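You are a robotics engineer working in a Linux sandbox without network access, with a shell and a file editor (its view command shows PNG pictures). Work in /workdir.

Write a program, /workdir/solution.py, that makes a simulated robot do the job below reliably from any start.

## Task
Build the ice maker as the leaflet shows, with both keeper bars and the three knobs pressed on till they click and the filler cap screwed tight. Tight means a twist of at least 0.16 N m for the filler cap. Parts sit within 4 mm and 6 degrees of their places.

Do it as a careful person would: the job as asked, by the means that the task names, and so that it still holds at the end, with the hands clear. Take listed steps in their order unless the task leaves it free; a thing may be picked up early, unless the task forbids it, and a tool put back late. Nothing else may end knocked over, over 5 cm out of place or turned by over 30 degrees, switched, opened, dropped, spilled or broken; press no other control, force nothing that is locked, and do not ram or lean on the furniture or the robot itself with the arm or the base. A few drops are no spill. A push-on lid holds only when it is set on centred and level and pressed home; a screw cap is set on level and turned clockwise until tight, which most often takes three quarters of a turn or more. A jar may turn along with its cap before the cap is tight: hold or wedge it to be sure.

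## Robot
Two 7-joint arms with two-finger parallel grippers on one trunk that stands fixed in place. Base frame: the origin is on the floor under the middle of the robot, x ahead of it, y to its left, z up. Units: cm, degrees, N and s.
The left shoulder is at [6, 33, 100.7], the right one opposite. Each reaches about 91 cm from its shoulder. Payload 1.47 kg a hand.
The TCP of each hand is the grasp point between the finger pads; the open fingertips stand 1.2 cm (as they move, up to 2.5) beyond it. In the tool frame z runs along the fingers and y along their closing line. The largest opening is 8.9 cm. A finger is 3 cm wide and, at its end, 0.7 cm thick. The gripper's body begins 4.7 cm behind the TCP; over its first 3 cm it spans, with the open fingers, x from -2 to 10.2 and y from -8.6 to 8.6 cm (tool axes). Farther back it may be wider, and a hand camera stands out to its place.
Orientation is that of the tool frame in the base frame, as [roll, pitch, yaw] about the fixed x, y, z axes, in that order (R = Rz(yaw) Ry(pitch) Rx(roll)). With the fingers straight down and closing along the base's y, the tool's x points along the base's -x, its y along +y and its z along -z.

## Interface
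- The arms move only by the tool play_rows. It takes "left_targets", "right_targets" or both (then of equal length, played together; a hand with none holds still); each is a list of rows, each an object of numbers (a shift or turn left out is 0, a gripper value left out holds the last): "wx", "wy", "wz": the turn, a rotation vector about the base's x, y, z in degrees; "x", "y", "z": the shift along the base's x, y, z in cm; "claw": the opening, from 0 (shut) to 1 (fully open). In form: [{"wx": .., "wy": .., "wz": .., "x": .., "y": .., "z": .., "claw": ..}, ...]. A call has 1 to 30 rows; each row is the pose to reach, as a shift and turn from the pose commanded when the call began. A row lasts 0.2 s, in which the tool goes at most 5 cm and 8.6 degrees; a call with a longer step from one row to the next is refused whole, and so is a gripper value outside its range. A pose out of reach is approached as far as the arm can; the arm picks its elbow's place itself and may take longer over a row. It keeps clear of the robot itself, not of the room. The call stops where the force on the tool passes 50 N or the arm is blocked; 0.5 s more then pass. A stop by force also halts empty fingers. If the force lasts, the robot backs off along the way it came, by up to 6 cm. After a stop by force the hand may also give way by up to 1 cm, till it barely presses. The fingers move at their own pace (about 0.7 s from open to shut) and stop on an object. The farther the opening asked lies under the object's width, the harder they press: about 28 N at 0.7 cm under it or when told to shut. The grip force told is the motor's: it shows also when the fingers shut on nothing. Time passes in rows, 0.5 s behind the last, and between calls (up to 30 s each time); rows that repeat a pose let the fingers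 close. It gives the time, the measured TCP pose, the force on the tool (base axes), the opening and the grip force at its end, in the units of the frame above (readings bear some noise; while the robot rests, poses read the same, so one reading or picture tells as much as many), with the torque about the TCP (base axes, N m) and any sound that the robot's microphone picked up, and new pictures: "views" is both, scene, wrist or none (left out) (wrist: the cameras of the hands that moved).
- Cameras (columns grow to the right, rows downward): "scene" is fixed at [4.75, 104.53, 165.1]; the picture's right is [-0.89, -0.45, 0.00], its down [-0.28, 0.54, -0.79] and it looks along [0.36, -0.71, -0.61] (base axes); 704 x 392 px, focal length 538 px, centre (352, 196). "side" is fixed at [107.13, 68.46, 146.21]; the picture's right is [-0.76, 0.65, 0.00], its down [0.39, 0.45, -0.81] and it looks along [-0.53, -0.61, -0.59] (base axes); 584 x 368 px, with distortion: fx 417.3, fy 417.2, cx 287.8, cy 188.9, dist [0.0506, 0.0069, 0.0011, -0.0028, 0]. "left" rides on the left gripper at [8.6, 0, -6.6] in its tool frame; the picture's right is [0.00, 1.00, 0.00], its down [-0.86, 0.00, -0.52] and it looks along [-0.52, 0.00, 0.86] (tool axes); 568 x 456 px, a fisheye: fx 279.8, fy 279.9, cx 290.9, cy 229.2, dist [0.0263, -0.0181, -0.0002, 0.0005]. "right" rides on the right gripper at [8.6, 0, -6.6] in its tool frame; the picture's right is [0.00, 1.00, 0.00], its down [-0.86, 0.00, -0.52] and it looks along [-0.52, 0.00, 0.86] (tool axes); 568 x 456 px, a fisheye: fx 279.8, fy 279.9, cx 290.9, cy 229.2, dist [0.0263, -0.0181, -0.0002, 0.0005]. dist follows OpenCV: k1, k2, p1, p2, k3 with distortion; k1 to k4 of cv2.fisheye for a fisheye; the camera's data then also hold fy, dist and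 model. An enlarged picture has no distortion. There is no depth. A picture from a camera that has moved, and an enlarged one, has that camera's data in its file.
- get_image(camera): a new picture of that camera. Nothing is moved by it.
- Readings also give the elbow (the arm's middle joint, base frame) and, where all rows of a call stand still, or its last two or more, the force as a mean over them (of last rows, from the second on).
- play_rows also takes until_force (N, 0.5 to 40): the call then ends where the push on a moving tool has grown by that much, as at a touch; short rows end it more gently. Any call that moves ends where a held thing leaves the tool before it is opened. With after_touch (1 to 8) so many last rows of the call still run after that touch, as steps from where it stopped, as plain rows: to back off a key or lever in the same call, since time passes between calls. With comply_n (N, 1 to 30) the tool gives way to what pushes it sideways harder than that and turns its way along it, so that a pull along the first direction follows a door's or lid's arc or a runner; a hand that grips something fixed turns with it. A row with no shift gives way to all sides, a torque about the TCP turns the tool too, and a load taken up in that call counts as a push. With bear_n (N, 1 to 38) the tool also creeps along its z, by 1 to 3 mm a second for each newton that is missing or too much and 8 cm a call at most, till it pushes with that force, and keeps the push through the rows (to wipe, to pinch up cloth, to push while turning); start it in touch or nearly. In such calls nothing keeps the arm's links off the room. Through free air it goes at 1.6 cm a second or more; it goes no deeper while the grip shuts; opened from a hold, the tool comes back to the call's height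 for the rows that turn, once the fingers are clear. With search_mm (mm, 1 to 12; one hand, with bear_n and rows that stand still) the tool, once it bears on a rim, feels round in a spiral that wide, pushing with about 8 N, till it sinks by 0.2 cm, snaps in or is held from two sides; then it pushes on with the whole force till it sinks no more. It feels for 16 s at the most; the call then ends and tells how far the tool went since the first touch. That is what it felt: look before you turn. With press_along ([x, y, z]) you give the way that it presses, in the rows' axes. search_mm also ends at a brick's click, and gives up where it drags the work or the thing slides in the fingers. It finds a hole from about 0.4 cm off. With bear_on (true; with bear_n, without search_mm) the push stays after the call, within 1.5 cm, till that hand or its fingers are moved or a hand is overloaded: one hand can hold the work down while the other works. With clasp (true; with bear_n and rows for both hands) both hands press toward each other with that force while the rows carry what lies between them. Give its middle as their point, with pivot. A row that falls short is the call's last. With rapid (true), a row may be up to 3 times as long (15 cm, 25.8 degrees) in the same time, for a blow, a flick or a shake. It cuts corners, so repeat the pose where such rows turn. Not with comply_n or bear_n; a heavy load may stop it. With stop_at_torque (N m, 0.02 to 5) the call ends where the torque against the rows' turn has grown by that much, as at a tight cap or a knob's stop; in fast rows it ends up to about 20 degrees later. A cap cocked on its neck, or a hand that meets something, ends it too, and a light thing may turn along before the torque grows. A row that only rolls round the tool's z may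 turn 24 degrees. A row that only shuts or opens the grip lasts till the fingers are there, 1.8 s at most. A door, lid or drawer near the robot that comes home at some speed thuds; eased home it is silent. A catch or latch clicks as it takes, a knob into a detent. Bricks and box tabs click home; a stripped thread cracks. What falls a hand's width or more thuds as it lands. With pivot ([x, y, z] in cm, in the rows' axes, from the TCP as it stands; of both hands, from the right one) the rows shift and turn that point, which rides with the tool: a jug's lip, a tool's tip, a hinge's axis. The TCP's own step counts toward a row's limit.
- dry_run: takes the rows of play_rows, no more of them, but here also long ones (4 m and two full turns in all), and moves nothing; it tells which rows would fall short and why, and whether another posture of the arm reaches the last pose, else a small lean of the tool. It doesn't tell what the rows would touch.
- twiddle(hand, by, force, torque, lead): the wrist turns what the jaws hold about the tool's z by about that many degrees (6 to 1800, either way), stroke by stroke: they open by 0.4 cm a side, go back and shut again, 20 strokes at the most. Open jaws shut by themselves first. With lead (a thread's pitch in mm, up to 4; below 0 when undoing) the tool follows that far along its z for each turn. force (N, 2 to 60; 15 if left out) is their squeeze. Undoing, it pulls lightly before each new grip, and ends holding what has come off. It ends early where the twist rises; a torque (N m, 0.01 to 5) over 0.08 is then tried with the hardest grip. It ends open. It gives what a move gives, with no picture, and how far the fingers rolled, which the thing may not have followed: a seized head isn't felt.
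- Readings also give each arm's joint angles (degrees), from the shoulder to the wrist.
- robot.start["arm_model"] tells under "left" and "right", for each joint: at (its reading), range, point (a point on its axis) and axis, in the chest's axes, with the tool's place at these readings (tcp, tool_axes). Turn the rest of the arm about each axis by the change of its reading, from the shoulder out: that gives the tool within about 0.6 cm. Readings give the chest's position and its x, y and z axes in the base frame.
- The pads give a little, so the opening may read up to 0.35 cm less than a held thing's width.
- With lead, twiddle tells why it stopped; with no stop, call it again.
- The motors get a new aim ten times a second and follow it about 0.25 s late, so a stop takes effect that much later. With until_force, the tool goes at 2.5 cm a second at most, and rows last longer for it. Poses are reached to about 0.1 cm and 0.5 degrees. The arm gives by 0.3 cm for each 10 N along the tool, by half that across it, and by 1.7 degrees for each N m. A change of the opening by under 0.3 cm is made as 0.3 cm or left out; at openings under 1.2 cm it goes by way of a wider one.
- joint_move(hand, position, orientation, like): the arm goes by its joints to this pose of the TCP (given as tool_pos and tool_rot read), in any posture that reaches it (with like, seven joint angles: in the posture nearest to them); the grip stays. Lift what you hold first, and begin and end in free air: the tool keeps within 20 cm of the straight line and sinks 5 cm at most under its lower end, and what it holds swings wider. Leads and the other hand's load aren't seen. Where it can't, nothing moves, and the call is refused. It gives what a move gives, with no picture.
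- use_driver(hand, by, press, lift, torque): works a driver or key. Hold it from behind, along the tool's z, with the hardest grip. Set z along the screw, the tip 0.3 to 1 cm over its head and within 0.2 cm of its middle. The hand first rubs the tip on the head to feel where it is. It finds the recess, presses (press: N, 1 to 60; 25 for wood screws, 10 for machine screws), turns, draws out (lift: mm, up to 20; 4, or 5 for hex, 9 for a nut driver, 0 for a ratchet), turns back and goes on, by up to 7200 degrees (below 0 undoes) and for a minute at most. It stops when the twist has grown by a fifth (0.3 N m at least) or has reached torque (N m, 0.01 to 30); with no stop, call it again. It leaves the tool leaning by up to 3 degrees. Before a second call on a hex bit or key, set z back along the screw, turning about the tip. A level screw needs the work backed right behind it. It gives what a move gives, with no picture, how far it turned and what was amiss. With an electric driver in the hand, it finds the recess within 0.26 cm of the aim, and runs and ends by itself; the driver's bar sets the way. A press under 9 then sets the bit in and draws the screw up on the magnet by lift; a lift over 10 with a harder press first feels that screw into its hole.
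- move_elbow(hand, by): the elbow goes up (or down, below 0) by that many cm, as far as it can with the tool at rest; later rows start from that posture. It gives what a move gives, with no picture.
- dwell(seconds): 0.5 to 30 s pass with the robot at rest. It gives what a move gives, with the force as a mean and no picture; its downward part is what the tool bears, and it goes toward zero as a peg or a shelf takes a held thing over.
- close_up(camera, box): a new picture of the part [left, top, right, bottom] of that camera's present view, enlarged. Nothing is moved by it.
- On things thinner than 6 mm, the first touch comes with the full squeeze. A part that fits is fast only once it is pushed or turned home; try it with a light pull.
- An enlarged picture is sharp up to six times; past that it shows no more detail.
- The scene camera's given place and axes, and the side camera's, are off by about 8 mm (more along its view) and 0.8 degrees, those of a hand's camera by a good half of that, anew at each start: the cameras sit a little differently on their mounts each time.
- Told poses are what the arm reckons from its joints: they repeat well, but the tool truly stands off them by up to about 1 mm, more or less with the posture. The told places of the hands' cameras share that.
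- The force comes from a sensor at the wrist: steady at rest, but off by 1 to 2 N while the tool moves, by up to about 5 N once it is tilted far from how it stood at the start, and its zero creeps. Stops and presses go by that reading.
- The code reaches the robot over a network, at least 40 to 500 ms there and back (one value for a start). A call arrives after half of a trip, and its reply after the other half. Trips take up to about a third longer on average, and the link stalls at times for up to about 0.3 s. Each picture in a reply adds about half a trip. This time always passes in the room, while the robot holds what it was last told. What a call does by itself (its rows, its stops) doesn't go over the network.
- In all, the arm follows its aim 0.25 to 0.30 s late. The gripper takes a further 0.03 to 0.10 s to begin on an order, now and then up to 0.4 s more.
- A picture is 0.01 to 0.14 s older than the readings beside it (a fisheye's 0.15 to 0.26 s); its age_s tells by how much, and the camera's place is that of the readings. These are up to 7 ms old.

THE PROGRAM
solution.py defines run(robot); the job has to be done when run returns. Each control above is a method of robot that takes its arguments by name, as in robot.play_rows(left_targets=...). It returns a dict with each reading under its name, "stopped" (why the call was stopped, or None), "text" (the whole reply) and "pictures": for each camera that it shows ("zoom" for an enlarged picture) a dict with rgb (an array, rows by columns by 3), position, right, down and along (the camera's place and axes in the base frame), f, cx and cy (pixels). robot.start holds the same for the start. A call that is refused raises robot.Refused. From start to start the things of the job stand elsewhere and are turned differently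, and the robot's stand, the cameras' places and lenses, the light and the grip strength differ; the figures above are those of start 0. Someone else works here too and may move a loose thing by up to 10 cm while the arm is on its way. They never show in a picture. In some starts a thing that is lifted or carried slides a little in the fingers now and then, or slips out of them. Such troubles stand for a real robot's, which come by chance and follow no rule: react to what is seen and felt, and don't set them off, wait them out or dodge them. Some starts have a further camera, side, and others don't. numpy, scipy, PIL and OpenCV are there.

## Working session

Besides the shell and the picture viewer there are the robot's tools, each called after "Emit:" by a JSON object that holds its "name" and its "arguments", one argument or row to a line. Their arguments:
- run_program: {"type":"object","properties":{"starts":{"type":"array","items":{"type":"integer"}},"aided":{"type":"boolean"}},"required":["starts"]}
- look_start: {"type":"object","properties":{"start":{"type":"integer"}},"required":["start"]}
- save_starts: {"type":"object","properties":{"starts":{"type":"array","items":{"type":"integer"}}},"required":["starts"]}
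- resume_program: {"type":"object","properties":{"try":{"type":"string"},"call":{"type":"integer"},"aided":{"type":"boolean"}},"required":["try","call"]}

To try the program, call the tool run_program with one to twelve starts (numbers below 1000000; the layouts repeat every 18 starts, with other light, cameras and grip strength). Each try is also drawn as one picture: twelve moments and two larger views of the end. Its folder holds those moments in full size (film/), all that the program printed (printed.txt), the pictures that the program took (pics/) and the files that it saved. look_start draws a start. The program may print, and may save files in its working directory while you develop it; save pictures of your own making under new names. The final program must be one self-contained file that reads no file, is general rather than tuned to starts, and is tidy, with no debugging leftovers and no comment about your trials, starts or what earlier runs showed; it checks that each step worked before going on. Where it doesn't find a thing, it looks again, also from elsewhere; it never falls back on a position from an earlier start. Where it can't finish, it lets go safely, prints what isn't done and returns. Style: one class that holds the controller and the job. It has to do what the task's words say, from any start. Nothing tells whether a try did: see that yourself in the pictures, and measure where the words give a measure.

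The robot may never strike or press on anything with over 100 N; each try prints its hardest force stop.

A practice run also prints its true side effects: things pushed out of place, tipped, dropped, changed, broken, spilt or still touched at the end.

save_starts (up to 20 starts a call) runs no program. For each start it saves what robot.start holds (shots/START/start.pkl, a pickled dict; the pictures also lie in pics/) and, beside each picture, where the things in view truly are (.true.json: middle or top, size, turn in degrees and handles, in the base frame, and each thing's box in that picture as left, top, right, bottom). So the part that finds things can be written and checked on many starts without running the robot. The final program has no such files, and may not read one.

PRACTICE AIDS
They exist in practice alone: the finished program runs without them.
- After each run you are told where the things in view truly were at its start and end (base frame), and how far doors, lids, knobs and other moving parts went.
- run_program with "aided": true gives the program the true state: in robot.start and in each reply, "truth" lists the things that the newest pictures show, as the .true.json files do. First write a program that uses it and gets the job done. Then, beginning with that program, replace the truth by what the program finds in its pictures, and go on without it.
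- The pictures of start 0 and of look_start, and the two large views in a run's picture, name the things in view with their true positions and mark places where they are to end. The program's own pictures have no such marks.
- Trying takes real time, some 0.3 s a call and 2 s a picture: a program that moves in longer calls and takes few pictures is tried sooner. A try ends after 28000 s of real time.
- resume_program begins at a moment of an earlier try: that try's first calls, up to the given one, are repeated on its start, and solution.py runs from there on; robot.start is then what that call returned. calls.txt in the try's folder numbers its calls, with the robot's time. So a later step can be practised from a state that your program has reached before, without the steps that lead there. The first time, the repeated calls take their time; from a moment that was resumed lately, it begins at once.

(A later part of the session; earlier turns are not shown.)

```bash
cd /workdir && sed -n 830,1300p p3_job.py
```

```text
        return self.held and self.opening(self.held.part.hand) > self.held.part.width - 0.3

    def held_pose(self):
        return self.tool(self.held.part.hand) @ self.held.pose

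    def move_held(self, goal, **options):
        """Moves the held part straight to a pose; tells whether something stopped it."""
        stopped = self.move(self.held.part.hand, goal @ inv(self.held.pose), **options)
        if not self.holds():
            raise RuntimeError("it slipped out")
        return stopped

    def carry(self, goal, lift=OVER_PARTS):
        """Takes the held part over the goal. It goes low and is turned before it reaches the
        frame, so that it takes little harm if it slips."""
        def at_lift(tool):
            return shifted(tool, Z * (self.table + part.base + lift - (tool @ rider)[2, 3]))

        def clear(tool, way):
            return tool if part is FRAME else self.cleared(tool, body, way, 1.5)

        part, rider = self.held.part, self.held.pose
        body = np.r_[extent(part, rider), hand_outline(part.width, part.width)]
        end = goal @ inv(rider)
        end = clear(raised_to(end, at_lift(end)[2, 3]), Z)
        side = self.frame[:3, 1]
        side = side * np.copysign(1, side @ (ARMS[part.hand].shoulder - self.frame[:3, 3]))
        is_beside = side @ (self.held_pose() - self.frame)[:3, 3] > 7
        gate = clear(at_lift(end), side) if is_beside else end
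        path = [clear(at_lift(m), Z) for m in self.route(part.hand, gate, rider)]
        path = [raised_to(m, max(other[2, 3] for other in path[max(0, k - 1):k + 2]))
                for k, m in enumerate(path)]
        self.go(part.hand, self.within_reach(part.hand, path[0])[0], *path[1:],
                raised_to(path[-1], end[2, 3]), self.within_reach(part.hand, end)[0], pace=2.5)

    def aim(self, seat):
        """Holds the part just off its seat, with both measured in one picture."""
        part = self.held.part
        for _ in range(4):
            if self.move_held(self.aim_pose(seat), until_force=6):
                raise RuntimeError("something is in the way")
            self.way_out = part.hand, self.tool(part.hand)
            both = np.r_[extent(part, self.held_pose()), extent(part, self.frame @ seat)]
            view = self.look(part.hand, both, 2 if part.is_long else 4.5)
            self.measure_held(view)
            hides_frame, others = part is DRAWER, [(part.shape, self.held_pose())]
            if not (hides_frame or self.track(view, others) or self.track(view, others, 1.5)):
                raise RuntimeError("the frame is not where it was")
            if is_near(self.held_pose(), self.aim_pose(seat), 0.7, 3):
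                return
        raise RuntimeError("the aim does not settle")

    def aim_pose(self, seat):
        part, m = self.held.part, self.frame @ seat
        shift = part.back * away_from_camera(m @ inv(self.held.pose))
        if part is BAR:
            shift = (self.frame - m)[:3, 3] * (0.4, 0.4, 0)
        return shifted(m @ pose(part.aim), shift)

    def measure_held(self, view):
        """Updates how the held part sits between the pads, along which it can slide and turn."""
        part, last = self.held.part, self.held_pose()
        spin = 0.5 if part is COVER else 0.05  # only its round neck can turn about the tool's axis
        best = favoured(*(fit(view, part.shape, last,
                              (slide, 0.04, slide, 0.5, turn, max(0.4, spin * turn)),
                              axes=view.tool @ pose(2 * Z))
                          for slide, turn in ((0.05, 1), (0.25, 3), (0.7, 10))))
        if best is None or best.agreement < (0.65 if part is TRAY else 0.5):
            raise RuntimeError("it does not sit in the fingers as it should")
        now, shift = best.pose, (best.pose - last)[:3, 3]
        if part is DRAWER and abs(shift[2]) < 0.3 and gap(last, now)[1] < 2:
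            # The two edges of its clear rim look alike, so a small change of height is not trusted.
            now = spun(shifted(last, shift * (1, 1, 0)), yaw_of(now) - yaw_of(last))
        self.held.pose = inv(view.tool) @ now

    def lower(self, goal, force=4):
        """Lets the held part down on a pose; returns how far above it the part came to rest."""
        self.settle(self.held.part.hand, shifted(goal, Z * 2.2) @ inv(self.held.pose))
        self.move_held(shifted(goal, -0.4 * Z), pace=0.25, until_force=force)
        return (self.held_pose() - goal)[2, 3]

    def let_go(self, retreat=5 * Z):
        part, self.left_at = self.held.part, self.held_pose()
        self.held = self.way_out = None
        self.set_opening(part.hand, part.opening)
        self.move(part.hand, shifted(self.tool(part.hand), retreat))

    def press_home(self, way, **steps):
        """Presses with the shut right fingers on a part that lies at `way`, harder by these steps
        of the hands, and eases off again. Tells whether it has clicked."""
        self.way_out = "right", self.tool("right")
        self.set_opening("right", 0)
        if self.opening("right") > 0.5:
            raise RuntimeError("the fingers caught it again")
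        unloaded = vec(*self.state["right_contact_force"])
        self.move("right", shifted(self.tool("right"), way), pace=0.25, until_force=6)
        for count in range(1, 13):
            self.nudge(**steps)
            force = norm(unloaded - self.state["right_contact_force"])
            if self.clicked or force > PRESS_FORCE or self.state["stopped"]:
                break
        if not self.state["stopped"]:
            self.nudge(**{hand: -count * step for hand, step in steps.items()})
        self.move(*self.way_out, pace=1)
        self.way_out = None
        return self.clicked

    def put_back(self):
        held = self.held
        self.carry(held.source)
        self.move_held(shifted(held.source, -1.0 * Z), pace=0.5, until_force=4)
        self.let_go()
        self.loose.append(Record(part=held.part, pose=held.source, score=1))

    def tip_over(self):
        """Lays a part that had fallen on a vacant place, and turns it if it lay on a wrong side."""
        part, grip = self.held.part, inv(self.held.pose)
        self.move_held(shifted(self.held_pose(), -5 * self.tool(part.hand)[:3, 2]), until_force=8)
        goals = [pose(place + 4.5 * Z, Z * yaw) @ pose(turn=X * -part.tipping)
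                 for place in self.vacant for yaw in ANY_YAW]
        for goal in sorted(goals, key=lambda m: self.awkwardness(part, shifted(m, -2 * Z) @ grip)):
            if self.reaches(part.hand, goal @ grip, shifted(goal, 6 * Z) @ grip):
                self.carry(goal)
                self.move_held(goal)
                self.move_held(shifted(goal, -4.6 * Z), pace=0.3, until_force=3)
                self.let_go(-6 * self.tool(part.hand)[:3, 2])
                return
        raise RuntimeError("no room to turn it over")

    def drag_frame(self, goal, hand):
        """Drags the frame by a side wall, and looks with a hand where it has come to stand."""
        plan = self.plan_grip(FRAME_BY_WALL, self.frame)
        if not plan:
            raise RuntimeError("the frame is out of reach")
        self.park("right")
        try:
            self.grasp(*plan)
            self.move_held(goal, pace=0.5, until_force=15)
            self.frame = levelled(self.held_pose(), self.table)
        finally:
            self.held = self.way_out = None
            self.set_opening("left", FRAME_BY_WALL.opening)
            self.park("left")
        self.missed = []
        self.find_frame(hand)

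    def make_room(self, part, lying, grip):
        """Drags the frame away from a part that lies too near it to be gripped, if need be."""
        def is_free(frame):
            return (self.room_at(room, carried(frame, FOOTPRINT)) > 0.4
                    and not self.is_over_frame(part, self.frame @ inv(frame) @ lying, 7.5))

        def spacing(frame):
            return clearance(extent(part, inv(frame) @ lying), FRAME_BULK)

        if (self.room_beside(part, lying @ grip, self.frame) > 0 or self.is_over_frame(part, lying)
                or not self.missing(COVER)):
            return False
        room, shifts = self.room_map(self.bare), rectangle(-12, 16, -12, 16)
        places = self.frame[:3, 3] + shifts
        stretch = overreach(part.hand, places)
        usable = (stretch < 5) & (places[:, 0] > self.edge + 10.5) & (abs(places[:, 1] - 8) < 12)
        goals = [shifted(self.frame, shifts[k])
                 for k in np.argsort(norm(shifts, axis=1) + 2 * stretch) if usable[k]]
        goals = [m for m in goals if all(is_free(between(self.frame, m, s)) for s in (0.1, 0.5, 1))]
        helpful = next((m for m in goals if spacing(m) > spacing(self.frame) + 2.5), None)
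        goal = next((m for m in goals if self.room_beside(part, lying @ grip, m) > 0.6), helpful)
        if goal is None or not self.plan_grip(FRAME_BY_WALL, self.frame):
            return False
        self.loose.append(Record(part=part, pose=lying, score=2))
        self.drag_frame(goal, part.hand)
        return True

    def recover(self, hand):
        """Backs off after a setback. A part still held is put back if it has had one before."""
        self.upset = True
        if not self.holds():
            if self.held:
                self.left_at, self.held = self.held_pose(), None
            self.set_opening(hand, min(FULL_OPENING, self.opening(hand) + 1.5))
        way_out, self.way_out = self.way_out, None
        if way_out:
            self.move(*way_out, pace=1)
        if self.held:
            self.held.setbacks += 1
            if self.held.setbacks > 1:
                self.put_back()

    def attempts(self, hand, what, step, count=6):
        """Tries a step until it goes through. A search in vain uses up several attempts."""
        failures = 0
        while failures < count:
            try:
                if failures:
                    self.recover(hand)
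                if failures and not self.held:
                    self.find_frame(hand)
                return step()
            except self.troubles as trouble:
                print(f"{what}: {trouble}")
                failures += 4 if isinstance(trouble, LookupError) else 1
        self.recover(hand)
        raise RuntimeError(f"{what} has failed too often")

    def check_seat(self, view, part, seat):
        """Judges whether a part that was let go sits in its place; if not, notes it as loose."""
        self.track(view, [(part.shape, self.frame @ seat)])
        found = favoured(*(fit(view, part.shape, self.frame @ seat, (shift,) * 3 + (turn,) * 3,
                               self.in_the_way()) for shift, turn in ((0.12, 1), (0.5, 4))))
        if found and found.agreement > 0.5:
            if part is COVER and is_near(found.pose, self.frame @ seat, 1.5, 5):
                self.frame = levelled(found.pose, self.table)  # hidden, but the cover fits closely
            if is_near(found.pose, self.frame @ seat, 0.33, 3 if part.is_long else 5):
                return
            self.loose.append(Record(part=part, pose=found.pose, score=2))
        raise RuntimeError("it does not sit in its place")

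    def bring(self, part, seat):
        """Fetches a part, unless it is held, and aims it at its seat. Returns the grip."""
        for _ in range(5):
            if not self.held:
                plan = self.locate(part, self.frame @ seat @ pose(part.aim))
                if self.make_room(*plan):
                    continue
                self.grasp(*plan)
            if self.held.part is part:
                break
            self.tip_over()
        else:
            raise RuntimeError("it does not come to lie the right way up")
        if gap(self.held_pose(), self.aim_pose(seat))[0] > 6:
            self.carry(self.aim_pose(seat))
        self.aim(seat)
        self.clicked = False
        return inv(self.held.pose)

    # ------------------------------------------------------------------------ the steps

    def lift_frame_to(self, goal):
        if not self.held:
            plan = self.examine(FRAME, self.frame, goal)
            if not plan:
                raise RuntimeError("it is not where it was")
            self.frame = plan[1]
            self.grasp(*plan)
        rider = self.held.pose
        swept = np.concatenate([carried(tool @ rider, np.r_[FOOTPRINT, FOOTPRINT - Y])
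                                for tool in self.route("left", goal @ inv(rider), rider)])
        is_free = self.room_at(self.room_map(self.bare), swept) > 0.5
        self.carry(goal, 1.5 if is_free else OVER_PARTS)
        self.frame = levelled(self.held_pose(), self.table)
        self.lower(levelled(goal, min(self.table, self.held.source[2, 3])), 5)
        self.frame = self.stand = goal
        self.let_go()

    def move_frame(self, yaw, wish, front, hand):
        """Stands the frame on a free place. If no one grip reaches both places, it is first lifted
        or else dragged to one nearer the robot."""
        def step():
            for _ in range(3):
                if self.plan_grip(FRAME, self.frame, goal):
                    return self.lift_frame_to(goal)
                halfway = self.free_place(yaw_of(between(self.frame, goal, 0.5)), near, 0)
                if self.held or self.plan_grip(FRAME, self.frame, halfway):
                    self.lift_frame_to(halfway)
                else:
                    self.drag_frame(self.free_place(yaw_of(self.frame), near, 0), "left")
            raise RuntimeError("it is out of reach")

        goal, near = self.free_place(yaw, wish, front, hand), (self.edge + 14, wish[1])
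        self.attempts("left", "moving the frame", step)
        self.left_at, self.missed, self.upset = None, [], False

    def stand_frame_for_drawer(self):
        """Turns the frame's opening toward the robot, with room for the drawer in front of it."""
        for _ in range(3):
            self.move_frame(-90, (max(55, self.edge + 20), 8), 14, "left")
            views = self.attempts("left", "calibrating", lambda: self.calibrate(
                "left", ((180, 31), (270, 5), (90, 45), (20, 0))))
            if self.faces_right(views):
                return
            self.frame = self.frame @ pose(turn=Z * 180)
        raise RuntimeError("the frame's opening is not to be seen")

    def insert_drawer(self, part, seat):
        """Leads the drawer in as far as the hand can follow it, then pushes it home."""
        if not self.held and self.left_at is not None and self.push_drawer_home("left"):
            return
        if not self.held and not is_near(self.frame, self.stand @ pose(3 * Y), 4.5, 12):
            self.take_note(self.overview("left", *carried(self.stand, -10 * Y)[:2]), part)
            self.move_frame(-90, self.stand[:2, 3], 14, "left")
            self.find_frame("left")
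        self.bring(part, seat)
        self.settle("left", self.frame @ seat @ pose((0, -14.4, 0.3)) @ inv(self.held.pose))
        self.move_held(self.frame @ seat @ pose((0, -9.5, 0.3)), pace=0.5, until_force=5)
        self.move_held(self.frame @ seat @ pose((0, -9.5, -0.3)), pace=0.2, until_force=3)
        self.let_go()
        if not self.push_drawer_home("left"):
            raise RuntimeError("it is not in the frame")

    def push_drawer_home(self, hand):
        """Pushes with the open fingers beside the handle; tells whether it is seen to be home."""
        def pusher(depth):
            return self.frame @ downward((0, -8.7 - depth, 3.3), 270, 35)

        pushed = False
        for _ in range(5):
            self.fly(hand, shifted(pusher(9), 13 * Z), FULL_OPENING)
            view = self.look(hand, np.r_[extent(FRAME, self.frame),
                                         extent(DRAWER, self.frame @ pose(-10 * Y))], 1)
            if not self.track(view, spread=1.2):
                self.find_frame(hand)
                continue
            guesses = [self.frame @ pose((0, -depth, 0.5 - depth / 30), X * depth / 5)
                       for depth in range(0, 15, 2)]
            found = best_of(fit(view, DRAWER.shape, m, (0.15, 0.7, 0.1, 1, 0.3, 1.5),
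                                [(FRAME.shape, self.frame)], m) for m in guesses)
            if not found or found.agreement < 0.5 or found.tint < 0.5:
                break
            depth = -(inv(self.frame) @ found.pose)[1, 3]
            if depth < (0.6 if pushed else 0.25):
                return True
            if depth > 12.6:
                self.loose.append(Record(part=DRAWER, pose=found.pose, score=2))
                break
            self.go(hand, shifted(pusher(depth + 2), 5 * Z))
            self.way_out = hand, self.tool(hand)
            self.go(hand, pusher(depth + 2), until_force=5)
            self.move(hand, pusher(-0.6), pace=0.4, rest=3, until_force=6)
            self.way_out, pushed = None, True
            self.go(hand, pusher(2.5), shifted(pusher(3), 6 * Z))
        return False

    def stand_frame_for_parts(self):
        """Turns the frame's front to the right, so one hand can back what the other presses."""
        self.move_frame(0, (self.edge + 13, -4), 5, "right")
        self.park("left")
        self.attempts("right", "calibrating", lambda: self.calibrate(
            "right", ((180, 31), (90, 5), (270, 45), (270, 0))))
        if not self.attempts("right", DRAWER.name, lambda: self.push_drawer_home("right")):
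            print("The drawer is not seen to be home.")
        view = self.overview("right", self.edge + 22, -22)
        for kind in (TRAY, BAR, KNOB, STRAINER, CAP):
            self.take_note(view, kind)
        right, left = ZONES["right"]
        self.zones["right"] = min([right] + [thing.pose[1, 3] - 12 for thing in self.loose]), left

    def insert_resting(self, part, seat):
        """Sets down a part that only lies in its seat, feeling for the seat if it rests high."""
        grip = self.bring(part, seat)
        if self.lower(self.frame @ seat) > 0.3:
            self.move(part.hand, rest=6, bear_n=8, search_mm=3, press_along=[0, 0, -1])
            if (self.held_pose() - self.frame @ seat)[2, 3] > 0.4:
                raise RuntimeError("it rests too high")
        self.let_go()
        self.check_seat(self.hover(part, self.frame @ seat, self.frame @ seat @ grip), part, seat)

    def insert_bar(self, part, seat):
        """Sets a bar on its pegs, trying round the aim if it rests on them, and presses it home."""
        self.bring(part, seat)
        shifts = 0 * X, 0.15 * X, -0.15 * X, 0.12 * Y, -0.12 * Y
        if all(self.lower(self.frame @ seat @ pose(shift)) > 0.45 for shift in shifts):
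            raise RuntimeError("the holes missed the pegs")
        self.let_go(1.8 * Z)
        if not self.press_home(-1.0 * Z, right=-0.35 * Z):
            self.loose.append(Record(part=part, pose=self.frame @ seat, score=2))
            raise RuntimeError("no click")

    def insert_knob(self, part, seat):
        """Sets a knob on its shaft and presses it home while the left hand backs the frame."""
        def way_left():
            return (self.frame @ seat - self.held_pose())[:3, 3] @ inward

        grip = self.bring(part, seat)
        inward = self.frame[:3, 1]
        brace = self.frame @ downward((0.9 * seat[0, 3], 9.3, 9.2), 270, -20)
        self.fly("left", shifted(brace, 2.5 * inward), 4)
        self.move("left", brace, pace=0.5, until_force=3)
        try:
            self.settle("right", self.frame @ seat @ pose(-2.2 * Y) @ grip)
            self.move_held(self.frame @ seat @ pose(0.5 * Y), pace=0.25, until_force=7)
            if way_left() > 0.3:
                self.move("right", rest=6, bear_n=12, search_mm=3, press_along=inward.tolist())
            if way_left() > 0.45:
                raise RuntimeError("the bore missed the shaft")
            self.let_go((carried(grip, 2.4 * Z)[1] + 4.1) * -inward)
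            clicked = self.press_home(2 * inward, right=0.4 * inward, left=-0.45 * inward)
        finally:
            self.move("left", shifted(brace, 4 * inward))
        view = self.view_frame("right", yaw_of(self.frame) + 270, 20)
        if not self.track(view, spread=1.2):
            self.find_frame("right")
        if not clicked:
            self.check_seat(view, part, seat)

    def screw_cap(self):
        """Turns the cap down in strokes, pressing so that the frame does not turn along."""
        def twist():
            return self.state["left_torque"][2] - unloaded

        self.park("right")
        part, grip = CAP_ON_NECK, CAP_ON_NECK.grips[0]
        at = self.frame @ SEATS[CAP.name][0]
        found = fit(self.hover(part, at, at @ grip), part.shape, at, (0.4, 0.4, 0.3, 2, 2, 0.1))
        if not found or found.agreement < 0.6:
            raise RuntimeError("it is not to be seen on the neck")
        start = levelled(found.pose) @ grip
        self.go("left", shifted(start, 4 * Z))
        self.way_out = "left", self.tool("left")
        self.go("left", start, until_force=5)
        for _ in range(9):
            self.settle("left", start)
            unloaded = self.state["left_torque"][2]
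            self.set_opening("left", 0)
            if self.move("left", spun(self.tool("left"), -116), spin=4, rest=0, bear_n=10,
                         stop_at_torque=CAP_TORQUE / 2):
                for _ in range(15):
                    self.command("play_rows", left_targets=[{"wz": -1.5}] * 3, bear_n=12)
                    if twist() > CAP_TORQUE:
                        self.cap_tight = True
                        break
            start = pose((self.tool("left") - start)[:3, 3]) @ start
            self.set_opening("left", part.opening)
            if self.cap_tight:
                break
            self.go("left", start, spin=20)
        else:
            raise RuntimeError("it does not get tight")
        self.way_out = None
        self.move("left", shifted(self.tool("left"), 6 * Z))

    def install(self, part, insert):
        """Has `insert` put all parts of a kind in their seats."""
        self.park("left" if part.hand == "right" else "right")
        for seat in SEATS[part.name]:
            self.attempts(part.hand, part.name, lambda: insert(part, seat), count=10)
            self.built.append((part, seat))
            self.keep_best(part, self.missing(part))
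            self.left_at, self.missed = None, []
        self.upset = False

    def build(self):
        self.survey()
        self.stand_frame_for_drawer()
        self.install(DRAWER, self.insert_drawer)
        self.stand_frame_for_parts()
        self.install(TRAY, self.insert_resting)
        self.install(BAR, self.insert_bar)
        self.install(KNOB, self.insert_knob)
        self.install(COVER, self.insert_resting)
        self.install(STRAINER, self.insert_resting)
        self.install(CAP, self.insert_resting)
        self.attempts("left", "screwing the cap", self.screw_cap, count=3)

    def run(self):
        def lay_down():
            if self.held:
                self.put_back()

        for stage in (self.build, lay_down, lambda: self.park("right"), lambda: self.park("left")):
            try:
                stage()
            except self.troubles as trouble:
                print(f"Stopped: {trouble}")
        undone = [kind.name for kind in (DRAWER, TRAY, BAR, KNOB, COVER, STRAINER, CAP)
                  if self.missing(kind)] + ["screwing the cap tight"] * (not self.cap_tight)
        print("Not done: " + ", ".join(undone) if undone else "The ice maker is built.")


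def run(robot):
    IceMakerJob(robot).run()
```

```bash
cd /workdir && cat dbg.py | head -120; ls runs | tail -14
```

```text
# ======================= DEV ONLY =======================
import pickle, time, functools
LOG=[];PICS=[];CNT=[0]
import builtins
_LF=[]
def print(*a,**k):
    if not _LF: _LF.append(open('log.txt','w'))
    builtins.print(*a,**k,file=_LF[0]);_LF[0].flush()
    if a and isinstance(a[0],str) and a[0][:1] not in (' ','>') or a and str(a[0]).startswith('real'): builtins.print(*[str(x)[:160] for x in a],**k)
NAMES={id(p.shape):p.name for p in (FRAME,DRAWER,TRAY,BAR,KNOB,COVER,STRAINER,CAP)}
NAMES.update({id(p.shape):p.name+n for p,n in zip(FALLEN,'Up Down 73 141 Side Over SideA SideB Side'.split())})
def _r(a,n=2): return np.round(np.array(a,float),n).tolist()
def _overlay(view,items):
    im=view.image.clip(0,255).astype(np.uint8).copy()
    for sh,m,others in items:
        i=visible_edges(view,sh,m,others)
        if not len(i): continue
        P,T=outline(sh.edges[i],m,view.camera[:3,3]);sl=max(1.1,.04/pixel_size(view,m));n,d,w=nearest_edges(view,P,T,round(2*sl))
        for p,dd,ww in zip(project(view,P),d,w): cv2.circle(im,(int(p[0]*16),int(p[1]*16)),10,(0,255,0) if abs(dd)<sl and ww>.08 else (255,0,0),-1,cv2.LINE_8,4)
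    return im[...,::-1]
_fit=fit
def fit(view,shape,guess,spread,others=(),axes=None):
    f=_fit(view,shape,guess,spread,others,axes);name=NAMES.get(id(shape),'asm')
    if f:
        if not hasattr(view,'best'): view.best={}
        k=(name,tuple((f.pose[:2,3]//4).tolist())) if view.wide else name
        if k not in view.best or f.score>view.best[k][0].score: view.best[k]=(f,shape,others)
        if not view.wide and not QUIET[0]: _pf(name,f,guess,view)
    elif not view.wide and not QUIET[0]: print('    fit',name,'None')
    return f
QUIET=[0]
def _pf(name,f,guess,view):
    print('    fit#%d %s at %s %s moved %s %s a%.2f n%d t%.2f k%s s%.2f'%(view.n,name,_r(f.pose[:3,3]),_r(turn_of(f.pose),1),_r(f.pose[:3,3]-guess[:3,3]),_r(turn_of(f.pose@inv(guess)),1),f.agreement,f.count,f.tint,None if f.key is None else round(f.key,2),f.score))
_mv=make_view
def make_view(picture,tool,mount,opening):
    while len(PICS)>6: _flush(PICS.pop(0))
    v=_mv(picture,tool,mount,opening);CNT[0]+=1;v.n=CNT[0];v.wide=False;v.pic=picture;v.mount=mount;PICS.append(v);return v
def _flush(v):
    cv2.imwrite('f%03d.jpg'%v.n,_overlay(v,[(sh,f.pose,o) for f,sh,o in getattr(v,'best',{}).values() if not v.wide or f.agreement>.5]),[1,92])
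    LOG.append(dict(n=v.n,pic=dict(v.pic,rgb=cv2.imencode('.png',v.pic['rgb'])[1]),tool=v.tool,mount=v.mount,opening=v.opening,truth=v.truth,hand=v.hand,frame=v.frame,held=v.held,built=v.built,left_at=v.left_at,wide=v.wide,best={k:f.pose for k,(f,_,_) in getattr(v,'best',{}).items()}))
class Proxy:
    def __init__(s,robot): s.r=robot;s.start=robot.start;s.Refused=robot.Refused;s.truth=None;s.n=0
    def __getattr__(s,name):
        def call(**kw):
            s.n+=1
            drop=name=='play_rows' and DROP[0] is not None
            if drop:
                key=[k for k in kw if k.endswith('targets')][0];rows=kw[key];k=2+int(DROP[0]*(len(rows)-2));rows=rows[:k+2];rows[min(k,len(rows)-1)]=dict(rows[min(k,len(rows)-1)],claw=DROP[1]);kw[key]=rows;DROP[0]=None
            try: r=getattr(s.r,name)(**kw)
            except s.Refused as e:
                print('  REFUSED',name,str(e)[:300]);raise
            if drop:
                print('  DROP at row',k,r['text'].count('thud'));r=s.r.play_rows(**{key:[{'claw':0}]});r['stopped']='the held thing left the tool (emulated)'
            if name=='close_up': s.truth=r.get('truth');return r
            h=kw.get('hand') or ('right' if 'right_targets' in kw else 'left')
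            extra=[l[:150] for l in r['text'].split('\n') if not l.startswith(('left_','right_','chest','t:')) and 'joints allow' not in l and 'stops so far' not in l]
            opt={k:v for k,v in kw.items() if k in('until_force','bear_n','search_mm','stop_at_torque')}
            print('   c%d %s %s %s %s F%s T%s w%.2f q%s e%s t%.0f %s %s'%(s.n,name[:5],h[0],_r(r[h+'_tool_pos']),_r(r[h+'_tool_rot'],1),_r(r[h+'_contact_force'],1),r[h+'_torque'],r[h+'_gripper_width'],[int(a) for a in r[h+'_joint angles']],[int(a) for a in r[h+'_elbow'][1:]],r['t'],opt or '',extra or '') if True else '')
            return r
        return call
J=IceMakerJob
def wrap(name,after=None,quiet=False):
    f=getattr(J,name)
    @functools.wraps(f)
    def g(self,*a,**k):
        if not quiet: print('>',name,*[x.name if hasattr(x,'name') else _r(x[:3,3],1)+[round(yaw_of(x))] if isinstance(x,np.ndarray) and x.shape==(4,4) else '' for x in a])
        r=f(self,*a,**k)
        if after: after(self,r,*a)
        return r
    setattr(J,name,g)
for n in 'lift_frame_to bring aim examine find_frame put_back check_seat push_drawer_home recover screw_cap tip_over'.split(): wrap(n)
def _ov(self,v,*a): v.wide=True
wrap('overview',_ov,True)
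def _lk(self,v,*a):
    v.left_at=self.left_at
    v.truth=self.robot.truth;v.hand=a[0];v.frame=self.frame;v.held=self.held and (self.held.part.name,self.held.pose.copy());v.built=[(p.name,s) for p,s in self.built]
    if v.truth and TRUTH: print('    truth#%d'%v.n,[(t['name'].split()[-1],t['centre'],t['yaw'],t['tilt']) for t in v.truth if 'centre' in t and norm(vec(*t['centre'])-np.mean(a[1],axis=0))<7 and 'board' not in t['name']])
wrap('look',_lk,True)
wrap('spot',lambda s,r,v,p,*c: print('  spot#%d'%v.n,[(NAMES[id(t.part.shape)],_r(t.pose[:3,3],1),round(yaw_of(t.pose)),round(float(t.score),2)) for t in r]),True)
wrap('calibrate',lambda s,r,h,a: print('  CAL',h,_r((inv(CAMERA_MOUNT)@s.mounts[h])[:3,3],3),_r(turn_of(inv(CAMERA_MOUNT)@s.mounts[h]),3),'frame',_r(s.frame[:3,3],3),round(yaw_of(s.frame),2)))
def _sv(s,r): print('  edge',s.edge,'wood',s.wood,'frame',_r(s.frame[:3,3]),yaw_of(s.frame));cv2.imwrite('map.png',(s.bare*160+s.seen*80).astype(np.uint8).T[::-1,::-1])
wrap('survey',_sv)
wrap('plan_pick',lambda s,r,p,*a: r and r[0] is not p and print('  HEMMED',p.name,_r((inv(s.frame)@r[1])[:3,3],1),'heading %.0f lean %.0f'%(heading_of(inv(s.frame)@r[1]@r[2]),angle_between(r[2][:3,2],-Z))),True)
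wrap('make_room',lambda s,r,p,*a: r and print('  MADE ROOM',_r(s.frame[:3,3]),round(yaw_of(s.frame),1)),True)
wrap('faces_right',lambda s,r,v: print('  faces_right',r),True)
wrap('lower',lambda s,r,*a: print('  LOWER rest %.2f'%r,'rel',_r((inv(s.frame)@s.held_pose())[:3,3])),True)
wrap('press_home',lambda s,r,*a: print('  PRESS',r),True)
wrap('measure_held',lambda s,r,v: print('  HELD',_r(s.held.pose[:3,3]),_r(turn_of(s.held.pose),1)),True)
_me=J.measure
def _measure(self,view,part,guess):
    QUIET[0]=1;r=_me(self,view,part,guess);QUIET[0]=0;name=NAMES[id(part.shape)]
    if not view.wide:
        if r: _pf(name,r,guess,view)
        elif name in getattr(view,'best',{}) and self.left_at is None: print('    REJECTED',end='');_pf(name,view.best[name][0],guess,view)
    return r
J.measure=_measure
_ls=least_squares
def least_squares(*a,**k):
    r=_ls(*a,**k);print('  cal cost %.1f'%r.cost);return r
TRUTH=True
DROP=[None,0];TUMBLE=False;KNOB_OFF=0
P_DROP={};P_AIM={};LATE=.55;P_HEM={}
_carry=J.carry
def carry(self,*a):
    import zlib
    if not hasattr(self,'rng'): self.rng=np.random.default_rng(zlib.crc32(self.robot.start['pictures']['scene']['rgb'].tobytes()));self.drops={};self.tumbled=set()
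    p=self.held.part;k=(p.name,len(self.built));up=p is UPRIGHT[p.name]
    if TUMBLE and up and not p.is_long and k not in self.tumbled:
        self.tumbled.add(k);place=self.vacant[self.rng.integers(len(self.vacant))]
        az=np.degrees(np.arctan2(place[1]+33,place[0]-6))
        g=downward(place+7*Z,180+az+self.rng.uniform(-30,30),70)@self.held.pose
        _carry(self,g);self.move_held(shifted(g,(place[2]+3.5-g[2,3])*Z));self.set_opening('right',p.width+2);self.move('right',shifted(self.tool('right'),5*Z));self.set_opening('right',0);print('  TUMBLED')
        raise RuntimeError('tumbled')
    if up and k not in self.tumbled and (self.tumbled.add(k) or self.rng.random()<P_HEM.get(p.name,0)):
        u=self.rng.uniform
        if p is BAR: rel=pose((u(-2,2),u(-14,-10.6),10),Z*u(-5,5))
        elif p is TRAY: rel=pose((u(14,15.5),u(-6,2),9),Z*u(-6,6))
        else: rel=pose([(u(12.6,13.5),u(-5,5),11),(u(-8,8),u(9,10),11)][self.rng.integers(2)],Z*u(-10,10))
030_start145
030_start146
031_start147
031_start148
031_start149
031_start150
031_start151
031_start152
031_start153
031_start154
031_start155
031_start156
031_start157
031_start158
```

```bash
cd /workdir && for s in 149 152 154; do echo "=== $s"; grep -n -i -E "drawer|push" runs/031_start$s/log.txt | cut -c1-220 | head -40; done
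```

```text
=== 149
12:  spot#1 [('drawer', [58.7, -10.3, 74.5], 91, 0.9)]
13:  spot#2 [('drawer', [60.6, -10.5, 74.5], 0, 0.98)]
14:  spot#3 [('drawer', [47.3, 35.7, 74.5], -90, 1.27)]
59:> bring drawer [0.0, 0.0, 0.5, 0]
60:> examine drawer [47.3, 35.7, 74.5, -90] [39.6, 8.9, 75.4, -90]
64:    fit#9 drawer at [47.18, 35.67, 74.79] [0.0, -0.0, -90.6] moved [-0.16, -0.01, 0.26] [-0.0, 0.2, -0.1] a0.82 n679 t1.00 k0.29 s1.14
66:    fit#10 drawer at [47.16, 35.64, 74.77] [-0.1, -0.0, -90.6] moved [-0.17, -0.04, 0.24] [-0.1, 0.2, -0.2] a0.71 n667 t1.00 k0.17 s1.01
70:  spot#11 [('drawer', [47.3, 35.7, 74.8], -91, 1.19)]
71:> examine drawer [47.3, 35.7, 74.8, -91] [39.6, 8.9, 75.4, -90]
75:    fit#12 drawer at [47.14, 35.64, 74.78] [-0.0, 0.0, -90.6] moved [-0.12, -0.04, 0.01] [0.0, 0.1, -0.0] a0.80 n679 t1.00 k0.37 s1.12
77:    fit#13 drawer at [47.13, 35.6, 74.77] [-0.1, -0.0, -90.7] moved [-0.12, -0.08, 0.01] [-0.0, 0.1, -0.1] a0.74 n677 t1.00 k0.19 s1.04
81:  spot#14 [('drawer', [47.2, 35.6, 74.7], -91, 1.32)]
82:> examine drawer [47.2, 35.6, 74.7, -91] [39.6, 8.9, 75.4, -90]
85:    fit#15 drawer at [47.14, 35.67, 74.79] [0.0, -0.0, -90.6] moved [-0.07, 0.04, 0.1] [0.9, 0.7, 0.1] a0.78 n683 t1.00 k0.29 s1.09
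87:    fit#16 drawer at [47.14, 35.64, 74.77] [-0.1, -0.0, -90.6] moved [-0.07, 0.01, 0.08] [0.9, 0.8, 0.1] a0.71 n673 t1.00 k0.21 s1.02
91:  spot#17 [('drawer', [47.4, 35.4, 74.7], -91, 1.27)]
92:> examine drawer [47.4, 35.4, 74.7, -91] [39.6, 8.9, 75.4, -90]
95:    fit#18 drawer at [47.13, 35.66, 74.77] [-0.0, -0.0, -90.6] moved [-0.27, 0.3, 0.06] [0.3, 1.1, 0.0] a0.81 n687 t1.00 k0.29 s1.12
97:    fit#19 drawer at [47.16, 35.63, 74.77] [-0.0, -0.0, -90.6] moved [-0.23, 0.27, 0.05] [0.3, 1.1, 0.0] a0.74 n676 t1.00 k0.28 s1.06
101:  spot#20 [('drawer', [47.3, 35.8, 74.8], -91, 1.09)]
102:> examine drawer [47.3, 35.8, 74.8, -91] [39.6, 8.9, 75.4, -90]
105:    fit#21 drawer at [47.13, 35.67, 74.82] [0.0, -0.1, -90.6] moved [-0.14, -0.12, 0.04] [-0.0, -0.1, -0.1] a0.80 n675 t1.00 k0.22 s1.10
107:    fit#22 drawer at [47.14, 35.62, 74.78] [-0.0, -0.1, -90.6] moved [-0.13, -0.17, 0.01] [-0.0, -0.0, -0.1] a0.73 n673 t1.00 k0.21 s1.04
111:  spot#23 [('drawer', [47.3, 35.5, 74.8], -90, 1.06)]
112:> examine drawer [47.3, 35.5, 74.8, -90] [39.6, 8.9, 75.4, -90]
115:    fit#24 drawer at [47.11, 35.68, 74.8] [-0.0, -0.1, -90.7] moved [-0.22, 0.14, 0.03] [0.0, -0.0, -0.4] a0.79 n685 t1.00 k0.3 s1.10
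117:    fit#25 drawer at [47.15, 35.65, 74.77] [-0.1, 0.0, -90.6] moved [-0.18, 0.11, -0.0] [0.1, 0.0, -0.3] a0.72 n675 t1.00 k0.19 s1.03
125:drawer: it is not to be seen
130:> bring drawer [0.0, 0.0, 0.5, 0]
134:  spot#29 [('drawer', [47.3, 35.7, 74.8], -91, 1.01), ('drawer', [33.5, 36.0, 77.3], 90, 0.85)]
135:> examine drawer [47.3, 35.7, 74.8, -91] [39.6, 8.9, 75.4, -90]
139:    fit#30 drawer at [47.11, 35.68, 74.8] [-0.0, -0.1, -90.6] moved [-0.18, -0.04, 0.0] [-0.0, -0.1, -0.1] a0.81 n682 t1.00 k0.22 s1.12
141:    fit#31 drawer at [47.13, 35.61, 74.78] [-0.1, 0.0, -90.6] moved [-0.16, -0.11, -0.02] [-0.0, -0.0, -0.1] a0.73 n677 t1.00 k0.17 s1.03
142:> examine drawer [33.5, 36.0, 77.3, 90] [39.6, 8.9, 75.4, -90]
146:    REJECTED    fit#32 drawer at [32.72, 36.06, 78.04] [3.2, 4.8, 90.5] moved [-0.81, 0.04, 0.71] [-1.0, 5.0, 1.0] a0.38 n609 t1.00 k0.67 s0.74
148:    REJECTED    fit#33 drawer at [31.75, 35.97, 77.33] [0.9, 1.8, 89.8] moved [-1.78, -0.05, -0.0] [-0.5, 1.8, 0.3] a0.35 n666 t1.00 k0.58 s0.68
152:  spot#34 [('drawer', [47.2, 35.8, 74.8], -91, 1.1), ('drawer', [66.4, 34.9, 77.3], 90, 0.66)]
153:> examine drawer [47.2, 35.8, 74.8, -91] [39.6, 8.9, 75.4, -90]
156:    fit#35 drawer at [47.12, 35.69, 74.79] [0.0, 0.0, -90.6] moved [-0.12, -0.1, 0.0] [0.0, -0.0, -0.0] a0.82 n682 t1.00 k0.32 s1.14
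158:    fit#36 drawer at [47.16, 35.65, 74.78] [-0.0, -0.0, -90.6] moved [-0.07, -0.14, -0.0] [-0.0, -0.1, -0.1] a0.72 n674 t1.00 k0.26 s1.04
=== 152
12:  spot#1 [('drawer', [58.0, -9.8, 74.0], 90, 0.9)]
13:  spot#2 [('drawer', [65.6, -10.4, 74.8], 0, 1.01)]
14:  spot#3 [('drawer', [53.0, 40.5, 74.8], 175, 1.33)]
59:> bring drawer [0.0, 0.0, 0.5, 0]
60:> examine drawer [53.0, 40.5, 74.8, 175] [44.2, 9.2, 75.4, -91]
64:    fit#9 drawer at [52.83, 40.45, 74.79] [-0.0, 0.1, 174.5] moved [-0.13, -0.03, 0.01] [-0.1, 0.0, -0.3] a0.83 n675 t1.00 k0.83 s1.18
69:drawer: stopped in row 8 (left hand): the held thing left the tool; the commanded pose is now the measured one
76:> push_drawer_home 
81:    fit#11 drawer at [60.06, 9.04, 74.76] [0.6, -1.1, -90.9] moved [0.48, 0.04, 0.29] [-0.3, -1.1, -0.1] a0.60 n299 t0.00 k0.87 s0.61
82:    fit#11 drawer at [59.12, 9.06, 74.71] [0.6, -0.8, -91.1] moved [1.54, 0.03, 0.31] [-0.1, -0.5, -0.3] a0.59 n434 t0.00 k0.2 s0.53
83:    fit#11 drawer at [56.39, 8.92, 74.28] [1.3, -1.2, -90.8] moved [0.81, -0.14, -0.05] [0.0, -0.8, 0.0] a0.45 n639 t0.00 k0.1 s0.44
84:    fit#11 drawer at [53.65, 9.13, 74.46] [1.4, -2.0, -90.7] moved [0.06, 0.05, 0.19] [-0.4, -0.9, 0.1] a0.27 n666 t0.00 k0.02 s0.24
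85:    fit#11 drawer at [49.94, 9.08, 73.8] [-0.7, 0.9, -91.0] moved [-1.65, -0.03, -0.39] [0.1, 2.6, -0.2] a0.22 n487 t0.00 k0.48 s0.14
86:    fit#11 drawer at [48.63, 9.29, 74.13] [2.0, -2.2, -89.9] moved [-0.95, 0.15, -0.01] [-0.2, -0.6, 0.9] a0.26 n463 t0.00 kNone s0.24
87:    fit#11 drawer at [47.57, 9.15, 73.97] [2.5, -2.4, -90.0] moved [-0.01, -0.02, -0.09] [0.1, -0.7, 0.8] a0.26 n390 t1.00 kNone s0.54
88:    fit#11 drawer at [45.26, 9.28, 74.0] [2.3, -2.3, -90.8] moved [-0.32, 0.08, 0.0] [0.0, -0.1, -0.0] a0.44 n427 t1.00 kNone s0.72
89:> bring drawer [0.0, 0.0, 0.5, 0]
93:  spot#12 [('drawer', [51.6, 37.0, 74.7], -175, 1.25), ('drawer', [50.1, 50.7, 77.1], 9, 0.77)]
94:> examine drawer [51.6, 37.0, 74.7, -175] [44.2, 9.2, 75.4, -91]
98:    fit#13 drawer at [51.51, 37.02, 74.78] [0.1, -0.1, -174.8] moved [-0.05, -0.01, 0.04] [-0.1, -0.1, 0.1] a0.86 n673 t1.00 k0.96 s1.24
105:    fit#14 drawer at [44.13, 9.09, 75.3] [-0.1, 0.6, -91.0] moved [-0.04, -0.07, -0.13] [0.2, 0.5, 0.2] a0.78 n341 t1.00 k0.42 s1.07
106:    fit#14 drawer at [44.21, 9.11, 75.16] [0.4, -0.1, -91.1] moved [0.05, -0.04, -0.27] [0.0, -0.2, 0.1] a0.82 n373 t1.00 k0.95 s1.18
107:    fit#14 drawer at [44.21, 9.11, 75.16] [0.4, -0.1, -91.1] moved [0.05, -0.04, -0.27] [0.0, -0.2, 0.1] a0.81 n373 t1.00 k0.95 s1.18
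116:> push_drawer_home 
121:    fit#15 drawer at [64.29, 9.2, 74.62] [-3.0, 3.0, -90.6] moved [0.56, 0.16, 0.16] [0.0, 3.8, -0.1] a0.54 n284 t0.00 k0.43 s0.47
122:    fit#15 drawer at [63.49, 9.02, 74.64] [0.5, 0.1, -90.3] moved [1.76, -0.04, 0.24] [0.3, 0.1, 0.3] a0.56 n348 t0.00 k0.79 s0.56
123:    fit#15 drawer at [59.9, 9.09, 74.29] [0.6, -0.4, -89.9] moved [0.17, 0.01, -0.04] [0.2, 0.2, 0.7] a0.36 n615 t0.00 k0.0 s0.35
124:    fit#15 drawer at [57.49, 9.15, 74.05] [1.0, -1.7, -91.2] moved [-0.24, 0.04, -0.21] [-0.4, -0.5, -0.6] a0.31 n540 t0.00 k0.0 s0.27
125:    fit#15 drawer at [55.26, 9.21, 73.95] [0.1, -0.8, -90.8] moved [-0.47, 0.08, -0.25] [-0.4, 1.0, -0.2] a0.35 n491 t0.00 k0.02 s0.30
126:    fit#15 drawer at [50.18, 9.26, 73.91] [0.5, -0.7, -90.6] moved [-3.55, 0.12, -0.22] [-0.1, 1.2, -0.1] a0.93 n731 t1.00 k1.0 s1.17
127:    fit#15 drawer at [50.18, 9.27, 73.9] [0.5, -0.7, -90.6] moved [-1.55, 0.1, -0.16] [-0.1, 1.6, -0.0] a0.92 n731 t1.00 k1.0 s1.26
128:    fit#15 drawer at [50.18, 9.27, 73.91] [0.6, -0.8, -90.6] moved [0.45, 0.08, -0.09] [-0.1, 2.0, -0.0] a0.93 n731 t1.00 k1.0 s1.29
129:drawer: it is not in the frame
136:> push_drawer_home 
141:    fit#17 drawer at [64.24, 9.1, 74.57] [1.6, -1.5, -90.5] moved [0.52, 0.03, 0.11] [0.0, -2.0, 0.1] a0.56 n299 t0.00 k0.45 s0.55
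142:    fit#17 drawer at [63.03, 9.1, 74.55] [-0.1, 0.4, -90.4] moved [1.3, 0.02, 0.15] [0.2, 0.7, 0.2] a0.53 n652 t0.00 k0.05 s0.49
143:    fit#17 drawer at [60.56, 9.15, 74.32] [0.6, 0.1, -90.0] moved [0.83, 0.05, -0.01] [0.5, 0.5, 0.6] a0.39 n620 t0.00 k0.02 s0.36
144:    fit#17 drawer at [56.28, 9.11, 74.23] [0.3, 0.4, -90.5] moved [-1.45, -0.02, -0.04] [0.5, 1.3, 0.1] a0.22 n573 t0.00 k0.04 s0.18
145:    fit#17 drawer at [53.91, 9.21, 74.06] [0.5, -1.1, -90.9] moved [-1.82, 0.06, -0.14] [-0.3, 0.6, -0.3] a0.32 n489 t0.00 k0.04 s0.27
146:    fit#17 drawer at [51.97, 9.28, 73.94] [-0.3, -0.4, -90.6] moved [-1.75, 0.11, -0.19] [-0.4, 2.0, -0.0] a0.59 n333 t1.00 kNone s0.80
=== 154
12:  spot#1 [('drawer', [69.9, -3.5, 74.4], 4, 0.87)]
13:  spot#2 [('drawer', [70.3, -9.7, 74.0], 3, 0.95)]
14:  spot#3 [('drawer', [53.2, 42.5, 75.1], 82, 1.31)]
102:> bring drawer [0.0, 0.0, 0.5, 0]
103:> examine drawer [53.2, 42.5, 75.1, 82] [48.7, 8.9, 75.3, -90]
107:    fit#14 drawer at [53.34, 42.0, 74.69] [-0.0, -0.0, 82.4] moved [0.12, -0.54, -0.45] [-1.1, -0.6, 0.2] a0.87 n682 t1.00 k1.0 s1.26
115:    fit#15 drawer at [48.58, 9.02, 75.16] [-0.7, 0.4, -90.2] moved [-0.07, 0.11, -0.11] [0.0, 0.8, -0.1] a0.73 n294 t0.83 k0.72 s0.98
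116:    fit#15 drawer at [48.68, 9.02, 75.03] [-0.4, -0.3, -90.4] moved [0.03, 0.12, -0.25] [-0.3, 0.1, -0.3] a0.78 n294 t0.86 k0.67 s1.07
117:    fit#15 drawer at [48.71, 9.01, 74.99] [-0.2, -0.5, -90.3] moved [0.05, 0.11, -0.28] [-0.3, -0.1, -0.3] a0.78 n298 t0.83 k0.61 s1.05
126:> push_drawer_home 
131:    fit#16 drawer at [68.75, 8.91, 74.66] [-2.9, 2.9, -89.7] moved [0.53, 0.02, 0.26] [-0.0, 3.7, 0.1] a0.56 n291 t0.00 k0.46 s0.48
132:    fit#16 drawer at [67.86, 8.92, 74.42] [1.8, -2.0, -89.9] moved [1.64, 0.04, 0.09] [-0.1, -2.0, -0.1] a0.62 n554 t0.00 k0.6 s0.61
133:    fit#16 drawer at [64.4, 8.85, 74.16] [0.8, -1.3, -90.4] moved [0.18, -0.03, -0.11] [-0.3, -0.6, -0.6] a0.32 n602 t0.00 k0.1 s0.31
134:    fit#16 drawer at [61.69, 8.84, 74.02] [0.1, -1.3, -90.0] moved [-0.52, -0.03, -0.18] [-0.8, 0.3, -0.2] a0.28 n539 t0.00 k0.08 s0.23
135:    fit#16 drawer at [59.63, 8.79, 73.92] [0.2, -0.9, -90.0] moved [-0.59, -0.07, -0.21] [-0.5, 0.9, -0.2] a0.34 n457 t0.00 k0.02 s0.30
136:    fit#16 drawer at [54.67, 8.79, 73.84] [0.5, -0.5, -89.8] moved [-3.54, -0.07, -0.23] [0.0, 1.3, 0.0] a0.90 n731 t1.00 k1.0 s1.15
137:    fit#16 drawer at [54.68, 8.79, 73.83] [0.6, -0.5, -89.8] moved [-1.54, -0.06, -0.16] [0.0, 1.7, 0.0] a0.90 n731 t1.00 k1.0 s1.25
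138:    fit#16 drawer at [54.68, 8.79, 73.84] [0.7, -0.6, -89.8] moved [0.46, -0.06, -0.09] [0.0, 2.0, 0.1] a0.90 n731 t1.00 k1.0 s1.26
139:drawer: it is not in the frame
146:> push_drawer_home 
151:    fit#18 drawer at [68.33, 9.1, 74.69] [-0.9, 1.6, -89.8] moved [0.11, 0.27, 0.3] [0.4, 1.6, 0.1] a0.67 n334 t0.00 k0.72 s0.64
152:    fit#18 drawer at [67.79, 8.83, 74.51] [1.7, -1.3, -90.0] moved [1.57, 0.0, 0.18] [0.2, -1.5, -0.1] a0.61 n561 t0.00 k0.18 s0.56
153:    fit#18 drawer at [64.97, 8.83, 74.21] [-0.4, -0.1, -90.4] moved [0.75, 0.0, -0.05] [-0.3, 1.0, -0.5] a0.47 n570 t0.00 k0.1 s0.45
154:    fit#18 drawer at [60.95, 8.76, 73.93] [0.1, -0.8, -89.9] moved [-1.26, -0.06, -0.27] [-0.4, 0.7, 0.0] a0.27 n565 t0.00 k0.0 s0.21
155:    fit#18 drawer at [58.58, 8.76, 73.91] [-0.2, -0.5, -89.8] moved [-1.64, -0.06, -0.23] [-0.4, 1.4, 0.0] a0.43 n486 t0.00 k0.04 s0.36
156:    fit#18 drawer at [56.62, 8.75, 73.9] [-0.2, -0.5, -89.9] moved [-1.59, -0.06, -0.16] [-0.4, 1.8, -0.0] a0.53 n466 t1.00 kNone s0.76
157:    fit#18 drawer at [56.03, 8.75, 73.9] [-0.2, -0.6, -89.8] moved [-0.18, -0.06, -0.1] [-0.6, 2.2, 0.1] a0.72 n330 t1.00 kNone s0.96
158:    fit#18 drawer at [54.65, 8.74, 73.89] [0.3, -0.8, -90.0] moved [0.43, -0.06, -0.04] [-0.3, 2.1, -0.1] a0.90 n458 t1.00 kNone s1.15
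159:> bring drawer [0.0, 0.0, 0.5, 0]
160:> examine drawer [54.7, 8.8, 73.8, -90] [52.8, 8.8, 75.3, -90]
164:    fit#19 drawer at [54.69, 8.92, 73.93] [0.1, 0.0, -89.7] moved [0.02, 0.13, 0.1] [0.0, 0.8, 0.0] a0.86 n673 t1.00 k0.94 s1.23
170:    fit#20 drawer at [52.82, 8.74, 75.3] [0.5, 0.6, -90.6] moved [0.03, -0.11, 0.05] [0.6, -0.2, -0.9] a0.53 n278 t0.72 k0.68 s0.76
171:    fit#20 drawer at [52.74, 8.8, 75.51] [0.3, -0.1, -89.8] moved [-0.04, -0.05, 0.26] [0.0, -0.5, -0.1] a0.69 n262 t0.78 k0.58 s0.94
172:    fit#20 drawer at [52.72, 8.85, 75.41] [0.2, 0.3, -89.8] moved [-0.06, 0.0, 0.17] [0.2, -0.2, -0.0] a0.73 n266 t0.78 k0.53 s0.97
181:> push_drawer_home 
186:    fit#21 drawer at [69.27, 8.88, 74.66] [0.1, -0.0, -88.7] moved [1.01, 0.04, 0.26] [0.1, -0.1, 0.9] a0.44 n247 t0.00 k0.29 s0.41
187:    fit#21 drawer at [68.01, 8.76, 74.49] [-0.3, 0.5, -89.7] moved [1.76, -0.06, 0.16] [0.1, 0.9, -0.2] a0.51 n362 t0.00 k0.1 s0.46
188:    fit#21 drawer at [64.86, 8.73, 74.35] [-0.2, -0.3, -90.0] moved [0.61, -0.07, 0.08] [-0.3, 0.8, -0.5] a0.38 n642 t0.00 k0.02 s0.36
189:    fit#21 drawer at [60.72, 8.74, 74.32] [1.2, -1.6, -89.7] moved [-1.53, -0.05, 0.12] [-0.3, -0.6, -0.2] a0.34 n584 t0.00 k0.78 s0.37
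190:    fit#21 drawer at [58.76, 8.72, 74.26] [2.4, -2.5, -90.0] moved [-1.5, -0.05, 0.13] [-0.1, -1.5, -0.5] a0.92 n546 t1.00 k1.0 s1.26
```

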